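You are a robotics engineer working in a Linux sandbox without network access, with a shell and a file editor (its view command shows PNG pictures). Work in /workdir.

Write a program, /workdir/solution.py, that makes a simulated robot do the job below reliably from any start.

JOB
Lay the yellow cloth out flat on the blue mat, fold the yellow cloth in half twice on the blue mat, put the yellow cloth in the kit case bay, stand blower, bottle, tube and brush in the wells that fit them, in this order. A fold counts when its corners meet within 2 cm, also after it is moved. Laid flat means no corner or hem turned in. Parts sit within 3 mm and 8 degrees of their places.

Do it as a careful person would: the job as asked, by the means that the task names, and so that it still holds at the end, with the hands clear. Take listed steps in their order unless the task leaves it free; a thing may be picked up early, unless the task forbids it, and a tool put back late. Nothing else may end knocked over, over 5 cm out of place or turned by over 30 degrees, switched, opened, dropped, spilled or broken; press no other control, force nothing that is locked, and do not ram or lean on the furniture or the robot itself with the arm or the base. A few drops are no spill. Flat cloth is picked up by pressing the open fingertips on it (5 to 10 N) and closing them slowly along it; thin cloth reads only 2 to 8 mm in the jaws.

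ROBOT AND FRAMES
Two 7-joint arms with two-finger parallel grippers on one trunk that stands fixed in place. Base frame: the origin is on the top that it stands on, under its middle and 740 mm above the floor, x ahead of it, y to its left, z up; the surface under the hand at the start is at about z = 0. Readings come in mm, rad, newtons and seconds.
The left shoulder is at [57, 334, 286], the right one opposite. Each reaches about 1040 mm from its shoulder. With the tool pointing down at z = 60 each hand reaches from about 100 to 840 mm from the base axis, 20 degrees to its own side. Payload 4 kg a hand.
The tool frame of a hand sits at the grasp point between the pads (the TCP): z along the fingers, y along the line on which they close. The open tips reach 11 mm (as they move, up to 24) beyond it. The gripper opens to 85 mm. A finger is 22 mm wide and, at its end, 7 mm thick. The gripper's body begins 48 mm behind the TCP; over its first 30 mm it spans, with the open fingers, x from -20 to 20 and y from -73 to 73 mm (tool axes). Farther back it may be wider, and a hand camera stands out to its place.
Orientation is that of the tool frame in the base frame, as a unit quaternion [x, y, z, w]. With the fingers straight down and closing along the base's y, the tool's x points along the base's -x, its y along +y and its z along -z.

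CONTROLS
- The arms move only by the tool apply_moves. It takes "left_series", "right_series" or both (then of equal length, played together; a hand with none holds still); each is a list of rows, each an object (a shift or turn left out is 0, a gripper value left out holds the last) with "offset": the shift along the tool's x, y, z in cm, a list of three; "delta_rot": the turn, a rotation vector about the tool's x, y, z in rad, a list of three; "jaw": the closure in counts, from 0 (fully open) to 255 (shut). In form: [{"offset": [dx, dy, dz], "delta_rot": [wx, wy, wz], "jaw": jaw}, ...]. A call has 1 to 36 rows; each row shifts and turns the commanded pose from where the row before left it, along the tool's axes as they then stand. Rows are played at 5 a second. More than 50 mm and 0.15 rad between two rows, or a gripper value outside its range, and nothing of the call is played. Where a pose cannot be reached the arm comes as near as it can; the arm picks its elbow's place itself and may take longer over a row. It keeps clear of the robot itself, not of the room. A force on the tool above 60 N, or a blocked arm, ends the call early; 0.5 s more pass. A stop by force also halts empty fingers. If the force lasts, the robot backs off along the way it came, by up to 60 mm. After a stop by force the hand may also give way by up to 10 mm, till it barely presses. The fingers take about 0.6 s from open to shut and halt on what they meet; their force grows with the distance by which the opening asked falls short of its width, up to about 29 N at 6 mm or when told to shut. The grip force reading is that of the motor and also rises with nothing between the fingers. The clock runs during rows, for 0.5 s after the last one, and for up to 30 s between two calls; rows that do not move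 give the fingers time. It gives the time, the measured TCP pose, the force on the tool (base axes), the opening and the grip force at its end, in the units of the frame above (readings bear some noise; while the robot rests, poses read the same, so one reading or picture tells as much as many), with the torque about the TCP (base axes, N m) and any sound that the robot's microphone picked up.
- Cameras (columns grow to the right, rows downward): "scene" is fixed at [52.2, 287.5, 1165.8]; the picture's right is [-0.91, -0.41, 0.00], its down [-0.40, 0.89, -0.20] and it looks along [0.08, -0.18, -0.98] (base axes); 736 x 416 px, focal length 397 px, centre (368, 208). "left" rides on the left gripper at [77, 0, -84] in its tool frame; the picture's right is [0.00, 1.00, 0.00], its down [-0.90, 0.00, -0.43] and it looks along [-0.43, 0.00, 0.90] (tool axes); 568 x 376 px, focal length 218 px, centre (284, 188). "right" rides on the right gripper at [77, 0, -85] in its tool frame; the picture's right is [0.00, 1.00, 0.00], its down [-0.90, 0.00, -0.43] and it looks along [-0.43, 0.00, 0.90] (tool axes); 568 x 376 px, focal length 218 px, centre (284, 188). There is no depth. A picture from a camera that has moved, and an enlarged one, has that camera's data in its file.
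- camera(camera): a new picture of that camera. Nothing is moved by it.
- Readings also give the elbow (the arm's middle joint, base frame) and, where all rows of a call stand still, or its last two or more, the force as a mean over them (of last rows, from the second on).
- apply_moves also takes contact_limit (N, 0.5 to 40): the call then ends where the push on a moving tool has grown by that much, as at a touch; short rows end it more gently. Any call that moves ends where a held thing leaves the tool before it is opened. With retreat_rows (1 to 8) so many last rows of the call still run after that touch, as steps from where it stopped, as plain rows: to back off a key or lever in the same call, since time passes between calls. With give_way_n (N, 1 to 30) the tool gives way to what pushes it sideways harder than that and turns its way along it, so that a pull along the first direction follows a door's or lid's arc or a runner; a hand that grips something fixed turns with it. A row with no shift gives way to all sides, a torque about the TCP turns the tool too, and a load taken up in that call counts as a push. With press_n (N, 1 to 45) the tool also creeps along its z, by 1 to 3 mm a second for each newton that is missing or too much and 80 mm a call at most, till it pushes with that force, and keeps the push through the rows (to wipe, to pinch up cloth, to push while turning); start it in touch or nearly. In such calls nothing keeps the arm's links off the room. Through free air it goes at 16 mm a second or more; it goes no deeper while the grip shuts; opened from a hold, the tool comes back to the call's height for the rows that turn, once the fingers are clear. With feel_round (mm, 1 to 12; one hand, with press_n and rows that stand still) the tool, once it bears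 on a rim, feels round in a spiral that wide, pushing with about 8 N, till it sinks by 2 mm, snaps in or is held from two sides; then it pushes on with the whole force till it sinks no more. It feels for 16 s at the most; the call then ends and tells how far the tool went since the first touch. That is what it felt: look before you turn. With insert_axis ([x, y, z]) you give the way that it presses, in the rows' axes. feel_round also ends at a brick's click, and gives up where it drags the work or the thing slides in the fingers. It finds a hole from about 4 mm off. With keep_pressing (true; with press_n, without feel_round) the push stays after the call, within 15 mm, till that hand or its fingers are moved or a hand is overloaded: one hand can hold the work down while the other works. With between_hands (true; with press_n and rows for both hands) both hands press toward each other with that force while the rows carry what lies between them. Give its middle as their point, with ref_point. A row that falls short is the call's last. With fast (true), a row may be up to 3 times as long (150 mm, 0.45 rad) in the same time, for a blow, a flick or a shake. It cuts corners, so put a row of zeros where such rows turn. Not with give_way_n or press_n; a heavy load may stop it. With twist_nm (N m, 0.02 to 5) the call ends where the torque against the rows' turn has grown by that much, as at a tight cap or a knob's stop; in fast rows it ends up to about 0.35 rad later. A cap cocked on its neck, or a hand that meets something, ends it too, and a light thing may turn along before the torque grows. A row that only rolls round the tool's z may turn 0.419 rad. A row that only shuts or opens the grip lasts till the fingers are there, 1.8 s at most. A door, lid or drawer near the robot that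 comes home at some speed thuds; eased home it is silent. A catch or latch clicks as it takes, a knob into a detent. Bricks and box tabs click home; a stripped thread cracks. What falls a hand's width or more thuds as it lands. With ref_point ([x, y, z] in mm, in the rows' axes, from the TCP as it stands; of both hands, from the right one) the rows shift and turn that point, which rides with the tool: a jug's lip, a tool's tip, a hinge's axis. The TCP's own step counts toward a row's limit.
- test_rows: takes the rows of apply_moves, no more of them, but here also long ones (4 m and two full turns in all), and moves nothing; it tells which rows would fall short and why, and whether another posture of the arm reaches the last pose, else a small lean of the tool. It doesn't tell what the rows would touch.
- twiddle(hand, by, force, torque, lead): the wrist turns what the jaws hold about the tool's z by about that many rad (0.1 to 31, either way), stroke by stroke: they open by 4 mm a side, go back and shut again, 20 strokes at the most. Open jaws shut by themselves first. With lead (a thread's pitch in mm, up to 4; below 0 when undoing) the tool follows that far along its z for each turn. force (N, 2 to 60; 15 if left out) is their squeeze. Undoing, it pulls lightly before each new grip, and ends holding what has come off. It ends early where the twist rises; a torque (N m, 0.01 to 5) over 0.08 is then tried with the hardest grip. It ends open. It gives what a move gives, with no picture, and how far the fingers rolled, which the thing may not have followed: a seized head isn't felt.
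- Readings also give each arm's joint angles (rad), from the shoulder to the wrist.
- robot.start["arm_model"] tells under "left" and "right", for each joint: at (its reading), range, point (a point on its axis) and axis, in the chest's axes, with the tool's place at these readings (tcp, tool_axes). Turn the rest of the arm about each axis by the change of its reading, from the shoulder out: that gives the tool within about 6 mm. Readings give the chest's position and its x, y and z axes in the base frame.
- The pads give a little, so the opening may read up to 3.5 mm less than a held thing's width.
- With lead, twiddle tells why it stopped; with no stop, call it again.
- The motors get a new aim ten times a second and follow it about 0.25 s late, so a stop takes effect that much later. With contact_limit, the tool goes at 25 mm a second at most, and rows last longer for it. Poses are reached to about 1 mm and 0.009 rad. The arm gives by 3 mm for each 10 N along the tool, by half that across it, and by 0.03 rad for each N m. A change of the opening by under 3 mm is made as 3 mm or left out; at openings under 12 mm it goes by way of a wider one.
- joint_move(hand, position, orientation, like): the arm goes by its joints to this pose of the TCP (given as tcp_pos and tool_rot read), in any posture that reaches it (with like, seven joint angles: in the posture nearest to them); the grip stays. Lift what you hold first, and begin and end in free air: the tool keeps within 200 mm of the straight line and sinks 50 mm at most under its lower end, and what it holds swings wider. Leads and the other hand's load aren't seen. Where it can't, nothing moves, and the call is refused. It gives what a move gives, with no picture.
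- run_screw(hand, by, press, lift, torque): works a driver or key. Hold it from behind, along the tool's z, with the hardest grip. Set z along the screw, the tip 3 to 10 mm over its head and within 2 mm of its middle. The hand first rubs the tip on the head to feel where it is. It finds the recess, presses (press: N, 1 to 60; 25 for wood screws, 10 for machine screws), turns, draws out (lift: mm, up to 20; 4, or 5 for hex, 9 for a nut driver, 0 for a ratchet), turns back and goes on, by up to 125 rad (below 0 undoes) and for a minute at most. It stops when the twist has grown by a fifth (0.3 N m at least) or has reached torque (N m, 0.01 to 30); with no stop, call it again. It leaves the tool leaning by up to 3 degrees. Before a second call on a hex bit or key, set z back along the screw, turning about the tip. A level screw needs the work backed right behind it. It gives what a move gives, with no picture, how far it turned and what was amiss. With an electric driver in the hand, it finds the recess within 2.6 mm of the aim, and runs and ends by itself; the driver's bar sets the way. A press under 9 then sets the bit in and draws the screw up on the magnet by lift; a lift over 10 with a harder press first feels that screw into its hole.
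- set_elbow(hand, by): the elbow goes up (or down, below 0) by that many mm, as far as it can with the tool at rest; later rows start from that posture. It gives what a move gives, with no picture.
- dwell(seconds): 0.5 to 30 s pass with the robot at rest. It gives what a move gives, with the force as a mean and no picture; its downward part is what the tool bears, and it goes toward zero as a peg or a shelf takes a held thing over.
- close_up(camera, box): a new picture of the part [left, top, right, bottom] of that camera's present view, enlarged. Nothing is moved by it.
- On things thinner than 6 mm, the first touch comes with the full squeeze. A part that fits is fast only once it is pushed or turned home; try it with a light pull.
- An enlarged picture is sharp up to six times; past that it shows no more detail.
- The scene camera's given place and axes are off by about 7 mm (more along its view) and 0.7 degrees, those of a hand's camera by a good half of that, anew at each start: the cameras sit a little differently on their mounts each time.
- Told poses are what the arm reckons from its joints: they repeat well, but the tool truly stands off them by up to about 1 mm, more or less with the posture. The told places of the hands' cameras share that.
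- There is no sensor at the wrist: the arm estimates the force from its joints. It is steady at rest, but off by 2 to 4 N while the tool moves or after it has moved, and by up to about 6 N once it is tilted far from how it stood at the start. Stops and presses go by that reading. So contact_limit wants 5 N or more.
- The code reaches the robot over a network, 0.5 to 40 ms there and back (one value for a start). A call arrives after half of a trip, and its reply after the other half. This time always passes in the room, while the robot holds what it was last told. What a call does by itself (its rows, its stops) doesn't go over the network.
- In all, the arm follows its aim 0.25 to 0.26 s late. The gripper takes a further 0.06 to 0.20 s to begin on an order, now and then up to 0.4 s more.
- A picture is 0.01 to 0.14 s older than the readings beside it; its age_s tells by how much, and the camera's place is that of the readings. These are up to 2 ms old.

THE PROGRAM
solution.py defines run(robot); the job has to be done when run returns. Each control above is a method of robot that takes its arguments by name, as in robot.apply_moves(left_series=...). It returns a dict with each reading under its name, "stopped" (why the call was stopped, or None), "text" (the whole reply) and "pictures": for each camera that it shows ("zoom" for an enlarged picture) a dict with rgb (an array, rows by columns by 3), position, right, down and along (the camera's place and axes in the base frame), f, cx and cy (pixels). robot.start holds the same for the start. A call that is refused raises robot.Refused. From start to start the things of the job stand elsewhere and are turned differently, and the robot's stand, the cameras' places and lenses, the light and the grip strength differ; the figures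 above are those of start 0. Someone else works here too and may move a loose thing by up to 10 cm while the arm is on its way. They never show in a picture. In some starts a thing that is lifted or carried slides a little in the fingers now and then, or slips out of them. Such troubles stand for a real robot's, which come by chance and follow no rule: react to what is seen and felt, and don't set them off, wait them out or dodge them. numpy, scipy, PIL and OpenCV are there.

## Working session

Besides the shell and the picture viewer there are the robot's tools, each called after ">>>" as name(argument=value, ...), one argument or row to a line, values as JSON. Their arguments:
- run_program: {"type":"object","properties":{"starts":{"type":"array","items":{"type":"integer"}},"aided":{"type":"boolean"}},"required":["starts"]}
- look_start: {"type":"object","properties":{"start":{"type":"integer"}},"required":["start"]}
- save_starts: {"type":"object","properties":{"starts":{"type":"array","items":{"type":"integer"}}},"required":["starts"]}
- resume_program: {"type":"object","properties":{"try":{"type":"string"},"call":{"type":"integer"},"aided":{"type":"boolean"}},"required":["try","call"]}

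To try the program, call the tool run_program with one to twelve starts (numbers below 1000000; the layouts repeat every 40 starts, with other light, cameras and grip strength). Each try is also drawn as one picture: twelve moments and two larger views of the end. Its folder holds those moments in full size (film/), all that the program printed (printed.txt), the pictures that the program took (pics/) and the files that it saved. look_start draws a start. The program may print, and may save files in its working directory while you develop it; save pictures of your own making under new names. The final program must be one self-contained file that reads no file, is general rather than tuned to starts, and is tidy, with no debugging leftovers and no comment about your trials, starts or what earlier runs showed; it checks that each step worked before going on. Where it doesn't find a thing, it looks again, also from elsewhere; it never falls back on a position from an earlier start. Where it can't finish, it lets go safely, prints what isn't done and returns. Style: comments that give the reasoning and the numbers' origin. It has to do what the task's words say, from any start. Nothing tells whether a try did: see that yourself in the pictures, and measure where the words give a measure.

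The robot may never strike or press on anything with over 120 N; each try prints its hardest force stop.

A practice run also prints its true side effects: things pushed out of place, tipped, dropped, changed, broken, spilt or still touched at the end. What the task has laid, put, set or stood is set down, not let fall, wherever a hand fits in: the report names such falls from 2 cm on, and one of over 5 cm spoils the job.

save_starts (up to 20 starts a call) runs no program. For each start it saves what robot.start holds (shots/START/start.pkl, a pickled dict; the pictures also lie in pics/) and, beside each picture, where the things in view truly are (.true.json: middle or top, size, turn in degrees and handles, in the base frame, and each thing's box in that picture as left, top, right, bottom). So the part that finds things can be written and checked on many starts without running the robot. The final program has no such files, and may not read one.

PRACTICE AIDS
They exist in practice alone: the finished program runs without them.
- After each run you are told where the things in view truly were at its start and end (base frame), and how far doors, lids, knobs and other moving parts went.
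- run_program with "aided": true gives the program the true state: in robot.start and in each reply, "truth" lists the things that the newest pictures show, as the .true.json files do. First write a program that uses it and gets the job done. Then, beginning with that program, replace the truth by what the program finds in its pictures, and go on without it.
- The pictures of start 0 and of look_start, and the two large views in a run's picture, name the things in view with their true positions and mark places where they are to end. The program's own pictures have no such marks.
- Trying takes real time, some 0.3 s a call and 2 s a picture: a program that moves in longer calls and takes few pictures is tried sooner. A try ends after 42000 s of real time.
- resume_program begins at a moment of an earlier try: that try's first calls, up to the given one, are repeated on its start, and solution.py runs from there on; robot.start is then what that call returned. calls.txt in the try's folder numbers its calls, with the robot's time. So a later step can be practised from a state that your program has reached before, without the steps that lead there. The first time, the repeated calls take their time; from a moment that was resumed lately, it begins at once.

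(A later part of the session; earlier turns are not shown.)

```bash
cd /workdir; cat dev/spy.py dev/lib3.py dev/full.py; cat fl; ./fl 061_start46 220; ls runs/061_start46 | head -50
```

```text
import time,pickle,os,traceback,builtins
NAMES={'blower':'air blower','bottle':'lens fluid bottle','tube':'swab tube','brush':'lens brush'}
ROUNDS=12;STOP=None;DEBUG=True
class Done(Exception): pass
class Spy:
    """dev wrapper: logs notable replies and keeps the truth"""
    def __init__(s,robot):
        global SPY;SPY=s
        s._r=robot;s.Refused=robot.Refused;s.start=dict(robot.start);s.truth={};s.clock=0;s.n=0;s.stages=[];s.troubles=[];s.k=0;s.pics=0
        s.resumed=s.start.get('clock',1)>0
        if s.resumed:
            s.start.update(s.dwell(seconds=.5))
            s.start['pictures']={c:s.camera(camera=c)['pictures'][c] for c in('scene','left','right')}
        s.note(s.start)
    def note(s,r):
        for t in r.get('truth') or []: s.truth[t['name']]=t
        s.clock=r.get('clock',s.clock)
    def __getattr__(s,k):
        f=getattr(s._r,k)
        def g(**kw):
            s.n+=1
            r=f(**kw);s.note(r)
            if k in('apply_moves','dwell','joint_move','set_elbow'):
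                extra=[l[:170] for l in r['text'].split('\n') if not l.startswith(('left_','right_','chest','clock','left joints','right joints')) and 'changed by as much' not in l and 'so far' not in l]
                if extra: log('   !',extra)
            if k=='test_rows' and ('every row is in reach' not in r['text'] or 'fall short' in r['text']): log('   test:',r['text'][:260].replace('\n',' '))
            return r
        return g
    def peek(s):
        if s.truth: s.camera(camera='scene')
    def cloth(s):
        t=s.truth.get('yellow cloth')
        return '' if t is None else f"{np.array(t['own_corners']).astype(int).tolist()} top {t['top_z']:.0f} open {t['lies_open']}".replace(', ',',')
    def spreadof(s):
        if 'yellow cloth' not in s.truth: return ''
        D=cdist(s.corners(),s.corners());pair=min(max(D[0,1],D[2,3]),max(D[0,3],D[1,2]))
        return f'MISS1 {pair:.0f}'*int(pair<80)+f' MISS2 {D.max():.0f}'*int(D.max()<140)
    def corners(s): return np.array(s.truth['yellow cloth']['own_corners'])
    def check_stop(s,c):
        if STOP and STOP(c): raise Done()
def log(*a):
    with open('log.txt','a') as f: builtins.print(f'#{SPY.n} {SPY.clock:.0f}s',*a,file=f)
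def print(*a): log('PRINT',*a);SPY.troubles.append(' '.join(map(str,a)))
def R0(x,d=0): return str(np.round(np.array(x,float),d).tolist() if d else np.round(np.array(x,float)).astype(int).tolist()).replace(' ','')
def miss(t):
    u=SPY.truth.get(NAMES[t.name])
    return '' if u is None else 'err'+R0(t.point(t.height/2)-u['centre'],1)+(f"tilt{u['tilt']}" if u['tilt'] else '')
def true_hold(hold,pose): return miss(hold.thing(pose))
def true_well(name,well):
    u=SPY.truth.get('kit case')
    return '' if u is None else R0(well-Case(np.array(u['centre'][:2]),u['yaw']-90).well(name),1)
def dump_hold(views,hold,pose):
    ims=[]
    for v in views:
        im=v.picture['rgb'].copy()
        for p in v.project(hold.thing(pose).rims.reshape(-1,3)): cv2.circle(im,tuple(int(x) for x in np.clip(p,-9999,9999)),0,(255,255,0),1)
        ims.append(cv2.resize(im,(426,282)))
    cv2.imwrite(f'hold{SPY.n:03d}.jpg',np.hstack(ims)[...,::-1])
def dump(o,c,scale=1.2):
    half=max(np.ptp(o.line,axis=0).max()/2+25,130);scale=240/half;mid=(o.line.min(0)+o.line.max(0))/2
    pts=grid(mid-half,mid+half,1/scale)[::-1,::-1];v=o.views[0];name=f'o{SPY.k:02d}';SPY.k+=1
    im=np.ascontiguousarray(np.dstack([v.sample(v.picture['rgb'][...,k],at_height(pts,o.z)) for k in range(3)]).astype(np.uint8))
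    px=lambda p:tuple(int(round(v)) for v in((pts[0,0]-p[:2])*scale)[::-1])
    for p in o.line[::4]: cv2.circle(im,px(p),0,(255,255,255),1)
    for e,f in o.hems: cv2.line(im,px(e.start-5*e.inward),px(e.end-5*e.inward),(0,255,0),1)
    if 'yellow cloth' in SPY.truth:
        for q in SPY.corners(): cv2.circle(im,px(q),3,(255,0,255),1)
    cv2.putText(im,f'{o.area/9e4:.2f} #{SPY.n}',(3,44),0,.6,(255,255,255),1)
    cv2.imwrite(name+'.png',im[...,::-1]);log('look',name)
    pickle.dump([(v.camera,dict(v.picture),SITE.eyes.mounts[v.camera]) for v in o.views]+[SPY.truth.get('yellow cloth')],open(name+'.pkl','wb'))
def key_of(r): return '/workdir/dev/state/%.3f.pkl'%r.start['pictures']['scene']['position'].sum()
def keep(s):
    pickle.dump((s.eyes.mounts,(s.case.centre,s.case.turn),s.far,s.right),open(key_of(s.robot),'wb'))
def site_for(r):
    global SITE
    SITE=s=Site(r)
    if r.resumed: s.eyes.mounts,c,s.far,s.right=pickle.load(open(key_of(r),'rb'));s.case=Case(*c)
    else: s.survey();keep(s)
    return s
NS=[0]
def dump_scan(grip,views):
    pickle.dump((grip,[(y,v.camera,dict(v.picture),SITE.eyes.mounts[v.camera]) for y,v in views.items()],SPY.truth.get('yellow cloth')),open(f'scan{NS[0]}.pkl','wb'));NS[0]+=1
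def guarded(f):
    def run(robot):
        r=Spy(robot)
        try: f(r);end='ok'
        except Done: end='stop'
        except Exception as e: log('\n'.join(l[:160] for l in traceback.format_exc().split('\n') if '^^' not in l and '~~' not in l));end=repr(e)[:150]
        builtins.print(end,f'{r.clock:.0f}s stages',''.join(map(str,r.stages)),'troubles',len(r.troubles))
    return run
def variant():
    import fcntl
    with open('/workdir/dev/state/queue','r+') as f:
        fcntl.flock(f,fcntl.LOCK_EX);L=f.read().strip().split('\n');f.seek(0);f.truncate();f.write('\n'.join(L[1:])+'\n')
    v=eval('dict('+L[0]+')');log('VARIANT',v,time.strftime('%X'));return v
SHOTS=[]
def shot(s,hand,box=None,w=500):
    v=s.eyes.look(hand,box) if box is not None else s.eyes.look(hand)
    im=v.picture['rgb'];im=cv2.resize(im,(w,w*376//568),interpolation=cv2.INTER_AREA)
    SHOTS.append(im);rows=[SHOTS[i:i+2]+[im*0]*(2-len(SHOTS[i:i+2])) for i in range(0,len(SHOTS),2)]
    cv2.imwrite('side.png',np.vstack([np.hstack(r) for r in rows])[...,::-1]);return v
def arc_pinch(c,poses,opening,slide=(0,0),to=0,step=5,depth=None):
    depth=PRESS if depth is None else depth
    P=lambda w:{h:p.moved(at_height(-np.asarray(slide)*w/opening,-(depth[h] if isinstance(depth,dict) else depth))+(tip_reach(0)-tip_reach(w))*p.axes[:,2]) for h,p in poses.items()}
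    a=c.arms;a.go(Step(shifted(P(opening),z=13),speed=120),Step(P(opening),speed=30),Step(rows=2))
    log('F',[R0(a.force(h)) for h in poses],[R0(a.readings[h+'_wrist_torque'],2) for h in poses],'z',R0([(a.pose(h).pos+tip_reach(opening)*a.pose(h).axes[:,2]-tips_of(poses[h]))[2] for h in poses],2),'lean',[R0(a.pose(h).lean-poses[h].lean,2) for h in poses])
    a.go(*(Step(P(w),dict.fromkeys(poses,w)) for w in np.linspace(opening,to,int((opening-to)/step)+1)[1:]),Step(rows=2),Step(shifted(P(to),z=7),speed=30),Step(rows=2))
    log('pinch',[a.width(h) for h in poses]);return {h:a.width(h) for h in poses}
def cached_look(c,key):
    f=f'/workdir/dev/state/outline_{key}.pkl'
    if os.path.exists(f):
        o=Outline.__new__(Outline);o.__dict__.update(pickle.load(open(f,'rb')));return o
    o=c.look();pickle.dump({k:getattr(o,k) for k in('mask','low','z','area','line','middle')},open(f,'wb'));return o
def both(s,tag,hands=HANDS):
    for h in hands: shot(s,h,w=400)
    SPY.peek();log(tag,SPY.cloth(),SPY.spreadof(),R0(tips_of(s.arms.pose('left'))),[s.arms.width(h) for h in HANDS])

def VAR(): return int(SPY.start['pictures']['scene']['position'].sum()*10)%3
def keep_view(v,*a):
    pickle.dump(((v.camera,dict(v.picture),SITE.eyes.mounts[v.camera]),a,SPY.truth.get('yellow cloth')),open(f'c{SPY.n:03d}.pkl','wb'))
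@guarded
def run(r):
    global STOP,ROUNDS
    ROUNDS=40
    STOP=lambda c:r.clock>(760 if c.stage==0 else 1050) and c.stage!=4
    s=site_for(r);c=Cloth(s);p=Parts(s)
    p.clear_mat(c.look())
    c.finish()
    p.locate()
    for n in WELLS: p.stand(n)
    s.withdraw();both(s,'END',[])
#!/bin/bash
# fl RUN_start [width]: the folding episodes
awk '/ STAGE [1-3]/{f=1} {if(f)print} / STAGE [04]/{f=0}' /workdir/runs/$1/log.txt | grep -vE "look o|unwind|shift|OFF|hanging| way " | tr -d "'" | sed 's/PRINT Trying again/T/; s/ top / t/; s/ open / o/' | cut -c1-${2:-135}
#196 275s STAGE 1 [[525,-117,1],[520,192,1],[218,195,1],[210,-102,1]] t12 o0.97 
#196 275s lack [6,16,16,5,1,9]
#200 283s pulled [[529,-121,1],[518,190,1],[211,194,1],[213,-106,1]] t12 o0.97  [235,175,71] [12.5, 11.5]
#204 292s pulled [[528,-113,1],[527,199,1],[217,195,1],[214,-107,1]] t9 o0.98  [506,177,70] [12.5, 11.5]
#217 305s sides [[304,312],[308,313]] 4.6 0 1.002 -4
#217 305s STAGE 1 [[528,-113,1],[527,199,1],[217,195,1],[214,-107,1]] t9 o0.98 
#217 305s lack [6,6,10,2,1,3]
#221 313s pulled [[527,-112,1],[525,198,1],[213,191,1],[214,-111,1]] t8 o0.97  [241,181,72] [12.5, 12.5]
#233 321s sides [[304,312],[311,307]] 5.1 0 0.997 -6
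#233 321s STAGE 1 [[527,-112,1],[525,198,1],[213,191,1],[214,-111,1]] t8 o0.97 
#239 336s pinch [1.6, 1.9]
#241 343s laid [[559,-75,-2],[554,-75,-2],[241,-77,5],[243,-78,10]] t15 o0.48 MISS1 5 [534,63,3] [1.9, 1.9]
#254 355s sides [[152,156],[311,315]] 8.4 0 0.506 28
#254 355s STAGE 2 [[563,-58,-4],[558,-60,-2],[246,-78,5],[248,-81,7]] t11 o0.5 MISS1 6
#258 362s corner left [552,88]
#259 362s corner right [561,-65]
#262 362s ready [[563,-58,-4],[558,-60,-2],[246,-78,5],[248,-81,7]] t11 o0.5 MISS1 6 [528,79,76] [85.1, 85.1]
#264 368s shut [[557,-57,30],[555,-58,24],[256,-76,5],[258,-79,7]] t30 o0.49 MISS1 6 [543,77,6] [2.9, 2.4]
#269 379s half [[290,-66,146],[291,-67,142],[495,-88,5],[494,-93,4]] t146 o0.35 MISS1 5 [290,65,120] [2.4, 2.4]
#270 379s corner left [516,63]
#271 379s corner right [504,-93]
#271 379s depths [18,28]
#273 383s close [[457,-82,87],[456,-84,82],[498,-88,4],[496,-93,3]] t87 o0.26 MISS1 5 MISS2 93 [469,50,62] [2.4, 2.4]
#274 383s corner left [507,64]
#275 383s corner right [500,-93]
#277 386s landed [[485,-82,36],[483,-84,31],[497,-88,9],[496,-93,6]] t36 o0.25 MISS1 6 MISS2 34 [489,51,12] [2.4, 2.4]
#279 389s released [[502,-88,12],[499,-89,11],[498,-88,1],[496,-94,1]] t21 o0.26 MISS1 6 MISS2 14 [532,51,87] [18.4, 18.4]
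#281 394s stroked [[502,-88,9],[499,-90,9],[498,-88,1],[496,-94,1]] t15 o0.26 MISS1 6 MISS2 12 [492,51,61] [12.5, 12.5]
#295 410s sides [[158,157],[159,157]] 7.3 1 0.261 -24
#295 410s STAGE 3 [[502,-88,9],[499,-90,9],[498,-88,1],[496,-94,1]] t15 o0.26 MISS1 6 MISS2 12
#300 419s pushed [[544,-91,9],[541,-93,9],[540,-91,1],[538,-97,1]] t14 o0.26 MISS1 6 MISS2 12 [381,-6,66] [85.1, 85.1]
#312 429s sides [[157,156],[158,158]] 7.6 1 0.26 24
#312 429s STAGE 3 [[544,-91,9],[541,-93,9],[540,-91,1],[538,-97,1]] t14 o0.26 MISS1 6 MISS2 12
#317 437s pushed [[549,-90,9],[546,-92,9],[545,-91,1],[542,-96,1]] t13 o0.26 MISS1 6 MISS2 12 [384,-5,67] [85.1, 85.1]
#330 450s sides [[157,156],[158,158]] 7.7 1 0.26 27
#330 450s STAGE 3 [[549,-90,9],[546,-92,9],[545,-91,1],[542,-96,1]] t13 o0.26 MISS1 6 MISS2 12
#335 460s corner left [558,63]
#336 460s corner right [548,-96]
#339 460s ready [[549,-90,9],[546,-92,9],[545,-91,1],[542,-96,1]] t13 o0.26 MISS1 6 MISS2 12 [527,49,76] [85.1, 85.1]
#341 466s shut [[548,-91,15],[548,-92,14],[546,-90,10],[549,-95,-1]] t27 o0.25 MISS1 12 MISS2 17 [542,51,5] [2.9, 2.9]
#344 478s laid [[422,286,22],[422,285,22],[422,287,18],[328,410,5]] t34 o0.24  [419,427,11] [2.9, 2.9]
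#346 481s released [[432,283,11],[433,282,11],[434,285,5],[330,411,5]] t18 o0.26  [450,428,81] [17.6, 17.9]
#348 485s stroked [[432,283,11],[433,282,11],[434,285,5],[330,411,5]] t17 o0.26  [432,428,65] [13.1, 10.9]
#360 497s sides [[159,158],[160,158]] 4.8 0 0.266 -85
#360 497s STAGE 4 [[432,283,11],[433,282,11],[434,285,5],[330,411,5]] t17 o0.26 
c258.pkl
c259.pkl
c270.pkl
c271.pkl
c274.pkl
c275.pkl
c335.pkl
c336.pkl
calls.txt
film
film.png
hold055.jpg
hold067.jpg
hold079.jpg
hold385.jpg
hold407.jpg
hold428.jpg
hold448.jpg
log.txt
o00.pkl
o00.png
o01.pkl
o01.png
o02.pkl
o02.png
o03.pkl
o03.png
o04.pkl
o04.png
o05.pkl
o05.png
o06.pkl
o06.png
o07.pkl
o07.png
o08.pkl
o08.png
o09.pkl
o09.png
o10.pkl
o10.png
o11.pkl
o11.png
pics
printed.txt
scan0.pkl
side.png
solution.py
```

```bash
cd /workdir; ./fl 061_start52 220 | tail -32; for d in runs/061_* runs/060_* runs/059_* runs/058_*; do echo -n "$d: "; awk '/ STAGE 3/{f=1} f&&/ shut /{s=$0} f&&/ laid /{print s; print "      " $0; f=0}' $d/log.txt | sed 's/ top / t/; s/ open / o/' | cut -c1-150; echo; done | grep -v '^$'
```

```text
#224 288s STAGE 2 [[552,-83,2],[550,-79,0],[233,-78,1],[240,-80,1]] t12 o0.5 MISS1 7
#228 294s corner left [550,72]
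#229 294s corner right [552,-81]
#232 294s ready [[552,-83,2],[550,-79,0],[233,-78,1],[240,-80,1]] t12 o0.5 MISS1 7 [526,60,77] [85.3, 84.7]
#234 300s shut [[551,-81,22],[550,-78,17],[241,-82,1],[249,-83,1]] t22 o0.49 MISS1 8 [542,61,6] [2.0, 3.5]
#239 312s half [[288,-74,138],[289,-71,133],[509,-73,2],[502,-76,2]] t138 o0.36 MISS1 8 [288,63,119] [2.0, 2.3]
#240 312s corner left [516,80]
#241 312s corner right [508,-77]
#241 312s depths [18,20]
#243 316s close [[465,-75,78],[463,-72,73],[509,-73,2],[502,-76,2]] t78 o0.26 MISS1 8 MISS2 88 [469,66,62] [2.0, 2.3]
#244 316s corner left [507,80]
#245 316s corner right [509,-76]
#247 318s landed [[498,-74,28],[496,-71,24],[511,-72,1],[504,-76,1]] t28 o0.26 MISS1 8 MISS2 30 [490,66,13] [2.0, 2.3]
#249 321s released [[510,-75,4],[510,-71,3],[511,-72,2],[503,-76,1]] t21 o0.26 MISS1 8 MISS2 9 [525,67,87] [18.0, 18.3]
#251 325s stroked [[510,-77,4],[510,-73,3],[510,-74,2],[503,-77,1]] t16 o0.25 MISS1 8 MISS2 8 [496,67,62] [11.9, 12.5]
#263 336s sides [[158,157],[158,160]] 4.7 0 0.262 -19
#263 336s STAGE 3 [[510,-77,4],[510,-73,3],[510,-74,2],[503,-77,1]] t16 o0.25 MISS1 8 MISS2 8
#268 345s pushed [[541,-84,4],[540,-80,3],[541,-81,2],[533,-84,1]] t16 o0.26 MISS1 9 MISS2 9 [377,4,66] [84.7, 85.3]
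#280 354s sides [[156,158],[158,157]] 4.6 0 0.261 21
#280 354s STAGE 3 [[541,-84,4],[540,-80,3],[541,-81,2],[533,-84,1]] t16 o0.26 MISS1 9 MISS2 9
#285 362s pushed [[547,-83,4],[547,-79,3],[547,-80,2],[540,-83,1]] t15 o0.26 MISS1 8 MISS2 8 [382,7,67] [84.7, 85.3]
#298 374s sides [[156,159],[159,158]] 4.4 0 0.261 27
#298 374s STAGE 3 [[547,-83,4],[547,-79,3],[547,-80,2],[540,-83,1]] t15 o0.26 MISS1 8 MISS2 8
#302 381s corner left [556,75]
#303 381s corner right [547,-83]
#306 381s ready [[547,-83,4],[547,-79,3],[547,-80,2],[540,-83,1]] t15 o0.26 MISS1 8 MISS2 8 [525,59,77] [85.3, 85.3]
#308 387s shut [[548,-83,16],[547,-79,15],[546,-81,12],[545,-84,2]] t27 o0.25 MISS1 10 MISS2 14 [542,64,6] [3.5, 2.9]
#311 399s laid [[423,183,22],[424,187,22],[423,185,19],[345,314,5]] t36 o0.24  [421,328,13] [3.5, 2.9]
#313 402s released [[433,182,7],[434,185,6],[435,184,5],[346,314,5]] t17 o0.26  [452,329,84] [18.3, 17.7]
#315 406s stroked [[433,182,7],[434,185,6],[435,184,5],[346,314,5]] t17 o0.26  [431,329,65] [12.5, 13.6]
#329 422s sides [[156,160],[158,159]] 3.2 0 0.263 -84
#329 422s STAGE 4 [[433,182,7],[434,185,6],[435,184,5],[346,314,5]] t17 o0.26 
runs/061_start41: #603 913s shut [[551,-72,19],[548,-77,14],[551,-75,23],[549,-73,18]] t29 o0.25 MISS1 8 MISS2 10 [543,71,6] [3.2, 3.7]
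      #606 925s laid [[424,287,30],[424,282,24],[424,283,33],[424,285,28]] t40 o0.23 MISS1 8 MISS2 9 [422,428,11] [3.2, 3.2]
runs/061_start42: #329 440s shut [[504,-89,29],[503,-87,25],[503,-85,23],[499,-91,15]] t32 o0.24 MISS1 11 MISS2 15 [491,55,6] [2.9, 4.0]
      #332 452s laid [[375,236,37],[374,239,34],[375,240,32],[373,235,23]] t41 o0.22 MISS1 10 MISS2 14 [369,379,13] [2.9, 3.2]
runs/061_start43: #377 585s shut [[553,-90,23],[553,-97,21],[554,-98,27],[553,-97,23]] t27 o0.24 MISS1 7 MISS2 9 [542,48,6] [2.8, 3.5]
      #380 597s laid [[424,289,33],[425,283,30],[424,281,35],[424,282,32]] t39 o0.22 MISS1 7 MISS2 8 [420,428,11] [2.8, 3.5]
runs/061_start44: #336 478s shut [[551,-78,19],[552,-74,24],[553,-72,24],[552,-76,21]] t26 o0.24 MISS1 3 MISS2 8 [542,66,7] [2.6, 2.6]
      #339 490s laid [[426,282,27],[425,285,31],[426,287,32],[426,283,30]] t36 o0.23 MISS1 3 MISS2 7 [420,426,12] [2.6, 2.6]
runs/061_start45: #454 739s shut [[500,-76,22],[504,-81,29],[498,-84,17],[501,-76,22]] t30 o0.24 MISS1 10 MISS2 14 [494,63,6] [3.2, 2.8]
      #457 751s laid [[372,240,29],[373,236,37],[371,233,24],[372,241,30]] t38 o0.23 MISS1 10 MISS2 13 [372,380,12] [3.2, 2.8]
runs/061_start46: #341 466s shut [[548,-91,15],[548,-92,14],[546,-90,10],[549,-95,-1]] t27 o0.25 MISS1 12 MISS2 17 [542,51,5] [2.9, 2.9]
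      #344 478s laid [[422,286,22],[422,285,22],[422,287,18],[328,410,5]] t34 o0.24  [419,427,11] [2.9, 2.9]
runs/061_start47: #350 505s shut [[500,-82,15],[500,-76,21],[502,-74,23],[498,-78,13]] t27 o0.25 MISS1 5 MISS2 11 [493,66,6] [3.2, 4.3]
      #353 517s laid [[374,232,25],[374,238,31],[375,240,33],[373,235,22]] t36 o0.21 MISS1 4 MISS2 12 [374,379,12] [3.2, 4.0]
runs/061_start48: #496 767s shut [[552,-70,23],[553,-70,26],[555,-77,29],[551,-76,20]] t33 o0.24 MISS1 8 MISS2 10 [543,69,10] [2.8, 3.2]
      #499 778s laid [[426,190,30],[426,189,34],[426,183,37],[425,183,28]] t39 o0.23 MISS1 7 MISS2 10 [421,327,14] [2.8, 3.2]
runs/061_start49: #445 693s shut [[548,-82,13],[548,-79,14],[550,-74,20],[550,-78,20]] t25 o0.24 MISS1 4 MISS2 11 [542,66,7] [2.6, 2.6]
      #448 706s laid [[424,282,21],[423,285,22],[424,289,29],[424,285,29]] t35 o0.23 MISS1 4 MISS2 11 [420,428,14] [2.6, 2.6]
runs/061_start50: #306 410s shut [[549,-77,16],[549,-81,17],[550,-84,18],[546,-83,9]] t22 o0.24 MISS1 10 MISS2 10 [544,63,8] [2.8, 2.8]
      #309 422s laid [[423,287,22],[422,283,23],[422,281,24],[421,283,15]] t30 o0.24 MISS1 8 MISS2 9 [420,429,13] [2.5, 2.8]
runs/061_start51: #363 521s shut [[552,-71,25],[549,-78,18],[547,-80,14],[551,-76,25]] t27 o0.24 MISS1 5 MISS2 15 [543,68,6] [2.9, 3.6]
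      #366 532s laid [[426,191,34],[425,184,27],[424,181,22],[426,186,33]] t36 o0.22 MISS1 6 MISS2 16 [421,328,13] [2.9, 2.9]
runs/061_start52: #308 387s shut [[548,-83,16],[547,-79,15],[546,-81,12],[545,-84,2]] t27 o0.25 MISS1 10 MISS2 14 [542,64,6] [3.5, 2.9]
      #311 399s laid [[423,183,22],[424,187,22],[423,185,19],[345,314,5]] t36 o0.24  [421,328,13] [3.5, 2.9]
runs/060_start0: 
runs/060_start100: #293 412s shut [[554,-81,24],[552,-88,22],[553,-84,20],[558,-85,32]] t38 o0.23 MISS1 10 MISS2 13 [544,54,6] [5.2, 3.2]
      #296 425s laid [[424,293,33],[423,287,30],[424,290,30],[425,288,42]] t48 o0.2 MISS1 10 MISS2 12 [424,430,12] [4.8, 3.2]
runs/060_start140: #236 326s shut [[552,-89,23],[553,-90,26],[553,-95,27],[550,-91,19]] t40 o0.23 MISS1 5 MISS2 9 [541,56,5] [3.1, 3.1]
      #239 338s laid [[423,284,30],[423,283,32],[423,278,33],[423,283,26]] t49 o0.21 MISS1 5 MISS2 9 [422,429,11] [3.1, 3.1]
runs/060_start15: 
runs/060_start16: #260 389s shut [[546,-80,-17],[541,-82,-21],[551,-77,17],[550,-75,17]] t28 o0.22 MISS1 7 MISS2 40 [544,66,6] [8.4, 2.8]
      #263 401s laid [[410,286,4],[337,243,36],[426,285,26],[425,287,25]] t38 o0.27  MISS2 99 [420,426,13] [8.8, 2.8]
runs/060_start17: #303 400s shut [[549,-79,-10],[547,-78,12],[551,-74,20],[558,-74,35]] t35 o0.22 MISS1 22 MISS2 46 [542,63,6] [2.7, 3.5]
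      #306 412s laid [[430,287,12],[422,287,19],[423,290,28],[424,289,43]] t47 o0.21 MISS1 15 MISS2 32 [419,428,13] [2.7, 3.2]
runs/060_start20: #280 405s shut [[560,-71,38],[559,-72,35],[548,-68,15],[543,-69,7]] t40 o0.23 MISS1 9 MISS2 35 [542,68,7] [3.3, 3.6]
      #283 417s laid [[427,286,47],[427,285,44],[423,292,23],[422,293,13]] t51 o0.22 MISS1 10 MISS2 35 [421,428,13] [3.3, 3.6]
runs/060_start23: #286 405s shut [[556,-81,29],[554,-79,25],[550,-84,17],[556,-80,31]] t33 o0.23 MISS1 10 MISS2 16 [542,63,6] [2.6, 3.3]
      #289 417s laid [[423,282,38],[423,285,36],[422,282,26],[423,283,40]] t45 o0.2 MISS1 10 MISS2 14 [419,427,13] [2.6, 3.3]
runs/060_start40: 
runs/060_start60: 
runs/060_start66: 
runs/060_start80: #288 388s shut [[553,-72,21],[548,-63,14],[558,-71,31],[559,-63,38]] t38 o0.23 MISS1 12 MISS2 26 [543,72,6] [3.2, 4.1]
      #291 400s laid [[427,285,33],[426,295,26],[428,284,44],[429,291,51]] t53 o0.22 MISS1 12 MISS2 25 [422,428,12] [3.2, 3.2]
runs/059_start0: 
runs/059_start100: 
runs/059_start140: 
runs/059_start15: 
runs/059_start16: 
runs/059_start17: 
runs/059_start20: 
runs/059_start23: 
runs/059_start40: 
runs/059_start60: 
runs/059_start66: 
runs/059_start80: 
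runs/058_start0: 
runs/058_start14: 
runs/058_start16: 
runs/058_start18: 
runs/058_start19: #343 475s shut [[551,93,25],[552,98,31],[551,97,28],[552,79,30]] t38 o0.23 MISS1 15 MISS2 19 [540,87,5] [3.6, 3.6]
      #346 487s laid [[426,433,35],[426,439,41],[426,437,38],[427,419,40]] t49 o0.21 MISS1 15 MISS2 20 [419,427,13] [3.1, 2.7]
runs/058_start20: 
runs/058_start21: 
runs/058_start26: 
runs/058_start40: #351 477s shut [[549,85,18],[554,69,28],[551,86,23],[552,85,28]] t44 o0.23 MISS1 18 MISS2 20 [543,81,7] [2.8, 3.2]
      #354 488s laid [[425,432,26],[429,416,37],[426,433,31],[427,432,36]] t53 o0.21 MISS1 18 MISS2 20 [422,428,14] [2.3, 2.8]
runs/058_start60: 
runs/058_start61: 
runs/058_start66: 
```

```bash
cd /workdir; for d in runs/061_* runs/060_*; do awk -v d=$d '/ sides /{b=$NF} / STAGE 3/{printf "%s ST3 beyond %s %s\n", d, b, $5} /STAGE 3/{f=1} f&&/corner (left|right)/{printf "     %s %s", $4,$5} f&&/ shut /{print "  shut",$4; f=0}' $d/log.txt; done | sed 's/runs.//' | cut -c1-170; sed -n 1,213p dev/outline.py | grep -n "def \|class "
```

```text
061_start41 ST3 beyond -16 [[507,-74,3],[502,-79,1],[507,-76,11],[504,-75,5]]
061_start41 ST3 beyond 22 [[544,-74,3],[538,-79,1],[543,-75,11],[540,-75,5]]
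061_start41 ST3 beyond 27 [[548,-74,3],[543,-79,1],[548,-75,11],[545,-74,5]]
     left [556,83]     right [548,-77]  shut [[551,-72,19],[548,-77,14],[551,-75,23],[549,-73,18]]
061_start42 ST3 beyond -14 [[466,-91,3],[465,-89,1],[465,-87,1],[457,-93,1]]
061_start42 ST3 beyond 22 [[500,-91,3],[498,-89,1],[498,-87,0],[491,-93,1]]
061_start42 ST3 beyond 28 [[505,-90,3],[504,-88,1],[504,-86,0],[496,-92,0]]
     left [508,67]     right [506,-94]  shut [[504,-89,29],[503,-87,25],[503,-85,23],[499,-91,15]]
061_start43 ST3 beyond -23 [[508,-87,2],[508,-93,1],[509,-93,10],[506,-92,9]]
061_start43 ST3 beyond 24 [[553,-92,-3],[552,-99,-7],[555,-98,8],[552,-98,7]]
     left [554,59]     right [555,-99]  shut [[553,-90,23],[553,-97,21],[554,-98,27],[553,-97,23]]
061_start44 ST3 beyond -18 [[506,-83,1],[506,-79,6],[508,-78,7],[508,-82,4]]
061_start44 ST3 beyond 22 [[551,-78,0],[551,-74,6],[553,-73,6],[553,-76,3]]
     left [555,78]     right [554,-78]  shut [[551,-78,19],[552,-74,24],[553,-72,24],[552,-76,21]]
061_start45 ST3 beyond -25 [[447,-79,4],[450,-83,1],[447,-86,1],[449,-79,3]]
061_start45 ST3 beyond 19 [[490,-77,4],[493,-81,1],[491,-84,1],[493,-76,3]]
061_start45 ST3 beyond 25 [[496,-76,4],[499,-80,1],[496,-84,-1],[498,-76,3]]
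     left [506,74]     right [500,-84]  shut [[500,-76,22],[504,-81,29],[498,-84,17],[501,-76,22]]
061_start46 ST3 beyond -24 [[502,-88,9],[499,-90,9],[498,-88,1],[496,-94,1]]
061_start46 ST3 beyond 24 [[544,-91,9],[541,-93,9],[540,-91,1],[538,-97,1]]
061_start46 ST3 beyond 27 [[549,-90,9],[546,-92,9],[545,-91,1],[542,-96,1]]
     left [558,63]     right [548,-96]  shut [[548,-91,15],[548,-92,14],[546,-90,10],[549,-95,-1]]
061_start47 ST3 beyond -15 [[461,-80,1],[458,-74,11],[464,-72,9],[454,-77,2]]
061_start47 ST3 beyond 23 [[492,-84,1],[490,-78,12],[496,-76,10],[486,-80,2]]
061_start47 ST3 beyond 26 [[498,-83,1],[495,-77,12],[501,-75,9],[491,-79,2]]
     left [510,78]     right [503,-84]  shut [[500,-82,15],[500,-76,21],[502,-74,23],[498,-78,13]]
061_start48 ST3 beyond -14 [[511,-77,2],[512,-76,9],[511,-83,15],[508,-83,3]]
061_start48 ST3 beyond 19 [[547,-70,2],[549,-70,9],[547,-76,15],[545,-77,3]]
061_start48 ST3 beyond 25 [[552,-71,0],[554,-70,7],[553,-77,13],[550,-77,0]]
     left [551,81]     right [554,-79]  shut [[552,-70,23],[553,-70,26],[555,-77,29],[551,-76,20]]
061_start49 ST3 beyond -28 [[498,-82,3],[497,-79,5],[502,-73,4],[498,-78,5]]
061_start49 ST3 beyond 23 [[548,-82,2],[547,-79,4],[552,-73,3],[549,-78,5]]
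     left [554,77]     right [552,-84]  shut [[548,-82,13],[548,-79,14],[550,-74,20],[550,-78,20]]
061_start50 ST3 beyond -11 [[518,-80,4],[516,-84,8],[517,-86,9],[513,-86,1]]
061_start50 ST3 beyond 19 [[548,-78,3],[546,-82,8],[547,-84,9],[544,-84,1]]
061_start50 ST3 beyond 22 [[552,-78,4],[550,-82,8],[551,-84,9],[548,-84,0]]
     left [553,74]     right [554,-87]  shut [[549,-77,16],[549,-81,17],[550,-84,18],[546,-83,9]]
061_start51 ST3 beyond -8 [[522,-67,8],[518,-75,1],[515,-77,2],[518,-72,13]]
061_start51 ST3 beyond 23 [[552,-71,7],[546,-79,0],[543,-81,1],[547,-75,12]]
     left [555,79]     right [551,-80]  shut [[552,-71,25],[549,-78,18],[547,-80,14],[551,-76,25]]
061_start52 ST3 beyond -19 [[510,-77,4],[510,-73,3],[510,-74,2],[503,-77,1]]
061_start52 ST3 beyond 21 [[541,-84,4],[540,-80,3],[541,-81,2],[533,-84,1]]
061_start52 ST3 beyond 27 [[547,-83,4],[547,-79,3],[547,-80,2],[540,-83,1]]
     left [556,75]     right [547,-83]  shut [[548,-83,16],[547,-79,15],[546,-81,12],[545,-84,2]]
060_start100 ST3 beyond -23 [[504,-89,1],[498,-91,2],[505,-83,6],[504,-86,19]]
     left [560,66]     right [557,-97]  shut [[554,-81,24],[552,-88,22],[553,-84,20],[558,-85,32]]
060_start140 ST3 beyond -14 [[514,-88,2],[515,-88,4],[514,-92,4],[512,-91,2]]
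     left [560,67]     right [554,-94]  shut [[552,-89,23],[553,-90,26],[553,-95,27],[550,-91,19]]
060_start16 ST3 beyond -17 [[509,-87,1],[507,-90,1],[506,-88,10],[510,-88,8]]
     left [564,78]     right [560,-82]  shut [[546,-80,-17],[541,-82,-21],[551,-77,17],[550,-75,17]]
060_start17 ST3 beyond -15 [[508,-84,6],[504,-85,5],[512,-80,6],[501,-81,10]]
     left [562,74]     right [566,-85]  shut [[549,-79,-10],[547,-78,12],[551,-74,20],[558,-74,35]]
060_start20 ST3 beyond -14 [[511,-82,9],[512,-84,6],[512,-78,1],[504,-83,2]]
     left [560,80]     right [562,-80]  shut [[560,-71,38],[559,-72,35],[548,-68,15],[543,-69,7]]
060_start23 ST3 beyond -14 [[512,-88,7],[510,-87,4],[504,-90,4],[511,-87,11]]
     left [558,73]     right [559,-87]  shut [[556,-81,29],[554,-79,25],[550,-84,17],[556,-80,31]]
060_start80 ST3 beyond -16 [[498,-87,1],[511,-79,1],[503,-87,5],[509,-79,7]]
     left [556,83]     right [563,-76]  shut [[553,-72,21],[548,-63,14],[558,-71,31],[559,-63,38]]
7:class Edge:
13:    def length(self):
17:    def along(self):
21:    def inward(self):
25:    def middle(self):
30:class Corner:
38:    def angle(self):
42:    def inward(self):
46:def fit_line(points):
52:def meeting(first, second):
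58:def largest_patch(cover):
74:def bends_of(line):
80:def sharp_bends(line):
85:class Outline:
89:    def __init__(self, views, low, high, z=1.0):
97:    def covers(self, xy):
103:    def run_from(self, index, way, play=1.0):
112:    def rim(self, point, inward):
119:    def corners(self):
132:    def stray(self, edge):
137:    def square_corners(self):
142:    def hems(self):
154:    def hem_parts(self):
163:    def sides(self):
176:    def tips(self):
181:    def side_pairs(self):
186:    def ears(self):
196:    def side(self, outward):
200:    def shift_in(self, view, point):
```

```bash
cd /workdir; cat dev/core.py
```

```text
from dataclasses import dataclass, replace
from functools import cached_property
import itertools
import re

import cv2
import numpy as np
from scipy import ndimage
from scipy.optimize import least_squares
from scipy.spatial.distance import cdist
from scipy.spatial.transform import Rotation

# Lengths are in mm and angles in degrees, in the base frame, unless a name says otherwise.

HANDS = ("left", "right")
SIDE = {"left": 1, "right": -1}
OTHER = {"left": "right", "right": "left"}
UP = np.array([0.0, 0.0, 1.0])
TOOL_DOWN = np.diag([-1.0, 1.0, -1.0])
JAW_MAX, HALF_FINGER = 85.0, 11.0
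ROW_S, ROW_RAD, CALL_ROWS = 0.2, 0.14, 36  # apply_moves' row time and limits, the turn with a margin
FULL_SPEED = 240.0                         # mm/s: 48 of the 50 mm allowed in a row

# From arm_model: the wrist lies 310 behind the TCP; with these links and the elbow's
# stop at 145 degrees it can be 243 to 735 from the shoulder. A margin is kept at both ends.
SHOULDER = {hand: np.array([60.0, 330.0 * SIDE[hand], 286.0]) for hand in HANDS}
UPPER_ARM, FOREARM, WRIST_BACK = 421.0, 314.0, 310.0
WRIST_NEAR, WRIST_FAR = 256.0, 712.0
WRIST_BEND, WRIST_ROLL = 110.0, 165.0  # the last two joints stop at 117 and 175


class Trouble(Exception):
    """A step did not work; the message says what was seen or felt."""


def unit(vector):
    return np.asarray(vector, float) / max(np.linalg.norm(vector), 1e-9)


def heading(angle):
    return np.array([np.cos(np.radians(angle)), np.sin(np.radians(angle))])


def bearing(vector):
    return float(np.degrees(np.arctan2(vector[1], vector[0])))


def wrap(angle):
    return (angle + 180.0) % 360.0 - 180.0


def left_of(vector):
    return np.array([-vector[1], vector[0]])


def at_height(xy, z):
    xy = np.asarray(xy, float)[..., :2]
    return np.concatenate([xy, np.full(xy.shape[:-1] + (1,), float(z))], axis=-1)


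def tip_reach(opening):
    """How far the tips stand beyond the TCP: an arc through the stated 11 (open) and 24 (shut)."""
    return 24.4 - 57.0 + np.sqrt(57.0 ** 2 - (opening / 2 - 5.0) ** 2)


# ---------------------------------------------------------------- moving the arms


@dataclass(frozen=True, eq=False)
class Pose:
    """A hand's pose. At yaw 0 it closes along y, with its camera toward the robot; yaw is not
    wrapped, so that a turn never crosses the wrist's stop. lean points where the wrist leans to."""
    pos: np.ndarray
    yaw: float
    lean: np.ndarray = (0.0, 0.0)

    def __post_init__(self):
        object.__setattr__(self, "pos", np.array(self.pos, float))
        object.__setattr__(self, "lean", np.array(self.lean, float))

    @cached_property
    def axes(self):
        lean = Rotation.from_rotvec([-self.lean[1], self.lean[0], 0.0], degrees=True)
        return (lean * Rotation.from_euler("z", self.yaw, degrees=True)).as_matrix() @ TOOL_DOWN

    @property
    def wrist(self):
        return self.pos - WRIST_BACK * self.axes[:, 2]

    def moved(self, shift):
        return replace(self, pos=self.pos + shift)

    def raised(self, by):
        return self.moved([0.0, 0.0, by])

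    def toward(self, other, share):
        return Pose(self.pos + share * (other.pos - self.pos), self.yaw + share * (other.yaw - self.yaw),
                    self.lean + share * (other.lean - self.lean))


def tilted(pos, yaw, tilt):
    """A pose tilted about the closing line, with the camera on the upper side."""
    return Pose(pos, yaw, tilt * heading(yaw))


def middle_yaw(hand, pose):
    """The yaw at which the last joint is at zero: the camera then faces away from the shoulder."""
    return bearing(pose.wrist - SHOULDER[hand]) + 180.0 * SIDE[hand]


def unwound(hand, pose):
    """The same pose, its yaw counted within the wrist's range."""
    middle = middle_yaw(hand, pose)
    return replace(pose, yaw=middle + wrap(pose.yaw - middle))


def forearm(hand, pose):
    """The direction from the elbow, in its highest place, to the wrist."""
    reach = pose.wrist - SHOULDER[hand]
    span = np.linalg.norm(reach)
    share = np.clip((span ** 2 + FOREARM ** 2 - UPPER_ARM ** 2) / (2 * span * FOREARM), -1, 1)
    return share * reach / span - np.sqrt(1 - share ** 2) * unit(UP - reach * reach[2] / span ** 2)


def plain_posture(hand, pose):
    """The seven joint angles at which the arm takes this pose within one upright plane."""
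    azimuth, lower, tool = bearing(pose.wrist - SHOULDER[hand]), forearm(hand, pose), pose.axes[:, 2]
    upper, hinge = unit(pose.wrist - FOREARM * lower - SHOULDER[hand]), at_height(heading(azimuth + 90), 0)

    def angle(first, second, axis):
        return np.degrees(np.arctan2(np.linalg.det([first, second, axis]), first @ second))

    bend, roll = unit(np.cross(lower, tool)), middle_yaw(hand, pose) - pose.yaw
    roll += wrap(angle(bend, -pose.axes[:, 1], tool) - roll)
    return np.array([-SIDE[hand] * azimuth, angle(UP, upper, hinge), 0, angle(upper, lower, hinge),
                     SIDE[hand] * angle(hinge, bend, lower), angle(lower, tool, bend), SIDE[hand] * roll])


def in_reach(hand, pose, roll=WRIST_ROLL):
    """Whether the arm takes this pose in its plain posture, with all joints well within their ranges."""
    return (WRIST_NEAR < np.linalg.norm(pose.wrist - SHOULDER[hand]) < WRIST_FAR
            and bool(np.all(np.abs(plain_posture(hand, pose)[5:]) < (WRIST_BEND, roll))))


def row_between(old, new):
    return {"offset": (old.axes.T @ (new.pos - old.pos) / 10).tolist(),
            "delta_rot": Rotation.from_matrix(old.axes.T @ new.axes).as_rotvec().tolist()}


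def hand_balls(pose, opening):
    """The hand and wrist as balls (middles, radii), measured in the other hand's pictures."""
    finger = [(x, side * (opening / 2 + 3.5), tip_reach(opening) - back, 5.5)
              for x in (-6, 6) for back in (5.5, 15, 25, 35) for side in (-1, 1)]
    links = [(0, side * y, z, radius) for side in (-1, 1)
             for y, z, radius in ((opening / 2 + 14, -20, 17), (opening / 4 + 30, -45, 21), (46, -68, 23))]
    body = [(0, 0, -70, 32), (0, 0, -110, 42), (82, 0, -98, 22), (50, 0, -100, 24), (-34, 0, -98, 27),
            (52, 25, -148, 33), (52, -25, -148, 33)] + [(0, 0, z, 52) for z in range(-160, -320, -50)]
    balls = np.array(finger + links + body, float)
    return pose.pos + balls[:, :3] @ pose.axes.T, balls[:, 3]


def gap_between(first, second):
    """The least gap between two sets of balls."""
    return float(np.min(cdist(first[0], second[0]) - first[1][:, None] - second[1]))


def hands_gap(poses, opening):
    """The gap between the hands. The robot itself holds their points 178 behind the TCP about 131 apart."""
    wrists = [poses[hand].pos - 178 * poses[hand].axes[:, 2] for hand in HANDS]
    return min(np.linalg.norm(wrists[0] - wrists[1]) - 133,
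               gap_between(*(hand_balls(poses[hand], opening) for hand in HANDS)))


def arms_gap(poses):
    """The gap between the forearms, which the robot keeps about 140 apart."""
    left, right = (poses[hand].wrist - np.linspace(0, FOREARM, 9)[:, None] * forearm(hand, poses[hand]) for hand in HANDS)
    return cdist(left, right).min() - 140


def along_way(first, last, pitch=40.0):
    """Both hands' poses along a straight stretch, about pitch mm (or half as many degrees) apart."""
    length = max(max(np.linalg.norm(last[hand].pos - first[hand].pos), 2 * abs(last[hand].yaw - first[hand].yaw))
                 for hand in last)
    return [{**first, **{hand: first[hand].toward(last[hand], share) for hand in last}}
            for share in np.linspace(0, 1, int(length / pitch) + 2)[1:]]


@dataclass
class Step:
    """One straight stretch for one or both hands; the jaws go evenly to their new opening."""
    poses: dict = None
    jaws: dict = None
    speed: float = FULL_SPEED
    rows: int = 1


class Arms:
    """Turns absolute poses into apply_moves' relative rows and keeps the newest readings."""

    def __init__(self, robot):
        self.robot = robot
        self.readings = dict(robot.start)
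        self.aim, self.jaw = {}, {}
        for hand in HANDS:
            self.aim[hand] = self.first_pose(hand)
            self.jaw[hand] = self.width(hand)

    def first_pose(self, hand):
        pose = self.measured(hand, 0.0)
        last_joint = np.degrees(self.readings[hand + "_joint angles"][6])
        return self.measured(hand, middle_yaw(hand, pose) - SIDE[hand] * last_joint)

    def measured(self, hand, near_yaw):
        axes = Rotation.from_quat(self.readings[hand + "_tool_rot"]).as_matrix()
        back = -axes[:, 2]
        lean = unit(back[:2]) * np.degrees(np.arctan2(np.linalg.norm(back[:2]), back[2]))
        upright = Rotation.from_rotvec([lean[1], -lean[0], 0.0], degrees=True).as_matrix() @ axes
        yaw = near_yaw + wrap(bearing(-upright[:, 0]) - near_yaw)
        return Pose(self.readings[hand + "_tcp_pos"], yaw, lean)

    def pose(self, hand):
        return self.measured(hand, self.aim[hand].yaw)

    def width(self, hand):
        return self.readings[hand + "_width"]

    def force(self, hand):
        return np.array(self.readings[hand + "_ft_force"], float)

    def winding(self, hand):
        """How far the first and third joints have wound away from the plain posture."""
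        off = np.degrees(self.readings[hand + "_joint angles"]) - plain_posture(hand, self.pose(hand))
        return np.abs(off[[0, 2]]).max()

    def unwind(self, hand):
        """Brings the arm back to its plain posture, if it can. The hand ends where it began."""
        pose = self.pose(hand)
        log('unwind', hand, round(self.winding(hand)))
        try:
            self.readings.update(self.robot.joint_move(
                hand=hand, position=pose.pos.tolist(), orientation=Rotation.from_matrix(pose.axes).as_quat().tolist(),
                like=np.radians(plain_posture(hand, pose)).tolist()))
        except self.robot.Refused as refusal:
            print("The arm keeps its posture:", refusal)
        self.aim[hand] = self.pose(hand)

    def rows_for(self, steps, hands):
        """The rows of these steps, each with the aims and openings that it leads to."""
        aim, jaw, rows = dict(self.aim), dict(self.jaw), []
        for step in steps:
            first, first_jaw = dict(aim), dict(jaw)
            goal, count = {**aim, **(step.poses or {})}, step.rows
            for hand in hands:
                shift = np.linalg.norm(goal[hand].pos - aim[hand].pos)
                marks = [aim[hand].toward(goal[hand], share).axes for share in np.linspace(0, 1, 5)]
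                turn = 4 * max(Rotation.from_matrix(a.T @ b).magnitude() for a, b in zip(marks, marks[1:]))
                count = max(count, int(np.ceil(shift / (step.speed * ROW_S))), int(np.ceil(turn / ROW_RAD)))
            for share in np.arange(1, count + 1) / count:
                row = {}
                for hand in hands:
                    new = first[hand].toward(goal[hand], share)
                    row[hand], aim[hand] = row_between(aim[hand], new), new
                    if hand in (step.jaws or {}):
                        jaw[hand] = first_jaw[hand] + share * (step.jaws[hand] - first_jaw[hand])
                        row[hand]["jaw"] = int(np.clip(round(255 * (1 - jaw[hand] / JAW_MAX)), 0, 255))
                rows.append((row, dict(aim), dict(jaw)))
        return rows

    def move(self, *steps, **options):
        """Plays the steps. Returns why they ended early, or None."""
        hands = [hand for hand in HANDS if any(hand in {**(s.poses or {}), **(s.jaws or {})} for s in steps)]
        rows = self.rows_for(steps, hands)
        for first in range(0, len(rows), CALL_ROWS):
            part = rows[first:first + CALL_ROWS]
            series = {hand + "_series": [row[hand] for row, *_ in part] for hand in hands}
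            reply = self.robot.apply_moves(**series, **options)
            self.readings.update(reply)
            short = next((line for line in reply["text"].splitlines() if "out of reach" in line), None)
            cause = reply["stopped"] or short
            last = re.search(r"row (\d+)", reply["text"]) if cause else None
            _, self.aim, self.jaw = part[min(int(last.group(1)), len(part)) - 1 if last else -1]
            # Rows add to the robot's own aim, which it resets at a stop or at a joint's end. The readings
            # show that aim, except while the tool presses on something or the hands are held apart.
            apart = hands_gap(self.aim, max(self.jaw.values())) > 0
            for hand in hands:
                seen, aim = self.pose(hand), self.aim[hand]
                astray = (np.linalg.norm(seen.lean - aim.lean) > 1.5
                          or np.linalg.norm(seen.pos - aim.pos) > 1.5 and seen.pos[2] > 75)
                if DEBUG and not cause and (np.linalg.norm(seen.pos - aim.pos) > 4 or np.linalg.norm(seen.lean - aim.lean) > 1): log('OFF', hand, apart, R0(seen.pos - aim.pos, 1), R0(seen.lean - aim.lean, 1))
                if cause or "press_n" in options or astray and apart:
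                    self.aim[hand] = seen
            if cause:
                return cause
        return None

    def go(self, *steps, **options):
        """Plays steps that have to run to their end."""
        cause = self.move(*steps, **options)
        if cause:
            raise Trouble(f"a move ended early: {cause}")

    def settle(self, *steps):
        """Plays steps that end in free air and rests there, so that pictures and readings agree."""
        self.go(*steps, Step(rows=2))
        for hand in steps[-1].poses:
            self.aim[hand] = replace(self.aim[hand], pos=self.pose(hand).pos)

    def can_follow(self, way):
        """Asks the robot whether the hands can go through these poses from where they are."""
        aim, series = dict(self.aim), {hand: [] for hand in HANDS if any(hand in poses for poses in way)}
        for poses in way:
            first, goal = dict(aim), {**aim, **poses}
            count = int(max(abs(goal[hand].yaw - aim[hand].yaw) for hand in series) // 60) + 1
            for share, hand in itertools.product(np.arange(1, count + 1) / count, series):
                new = first[hand].toward(goal[hand], share)
                series[hand].append(row_between(aim[hand], new))
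                aim[hand] = new
        try:
            text = self.robot.test_rows(**{hand + "_series": rows for hand, rows in series.items()})["text"]
        except self.robot.Refused:
            return False
        return "every row is in reach" in text and "fall short" not in text
```

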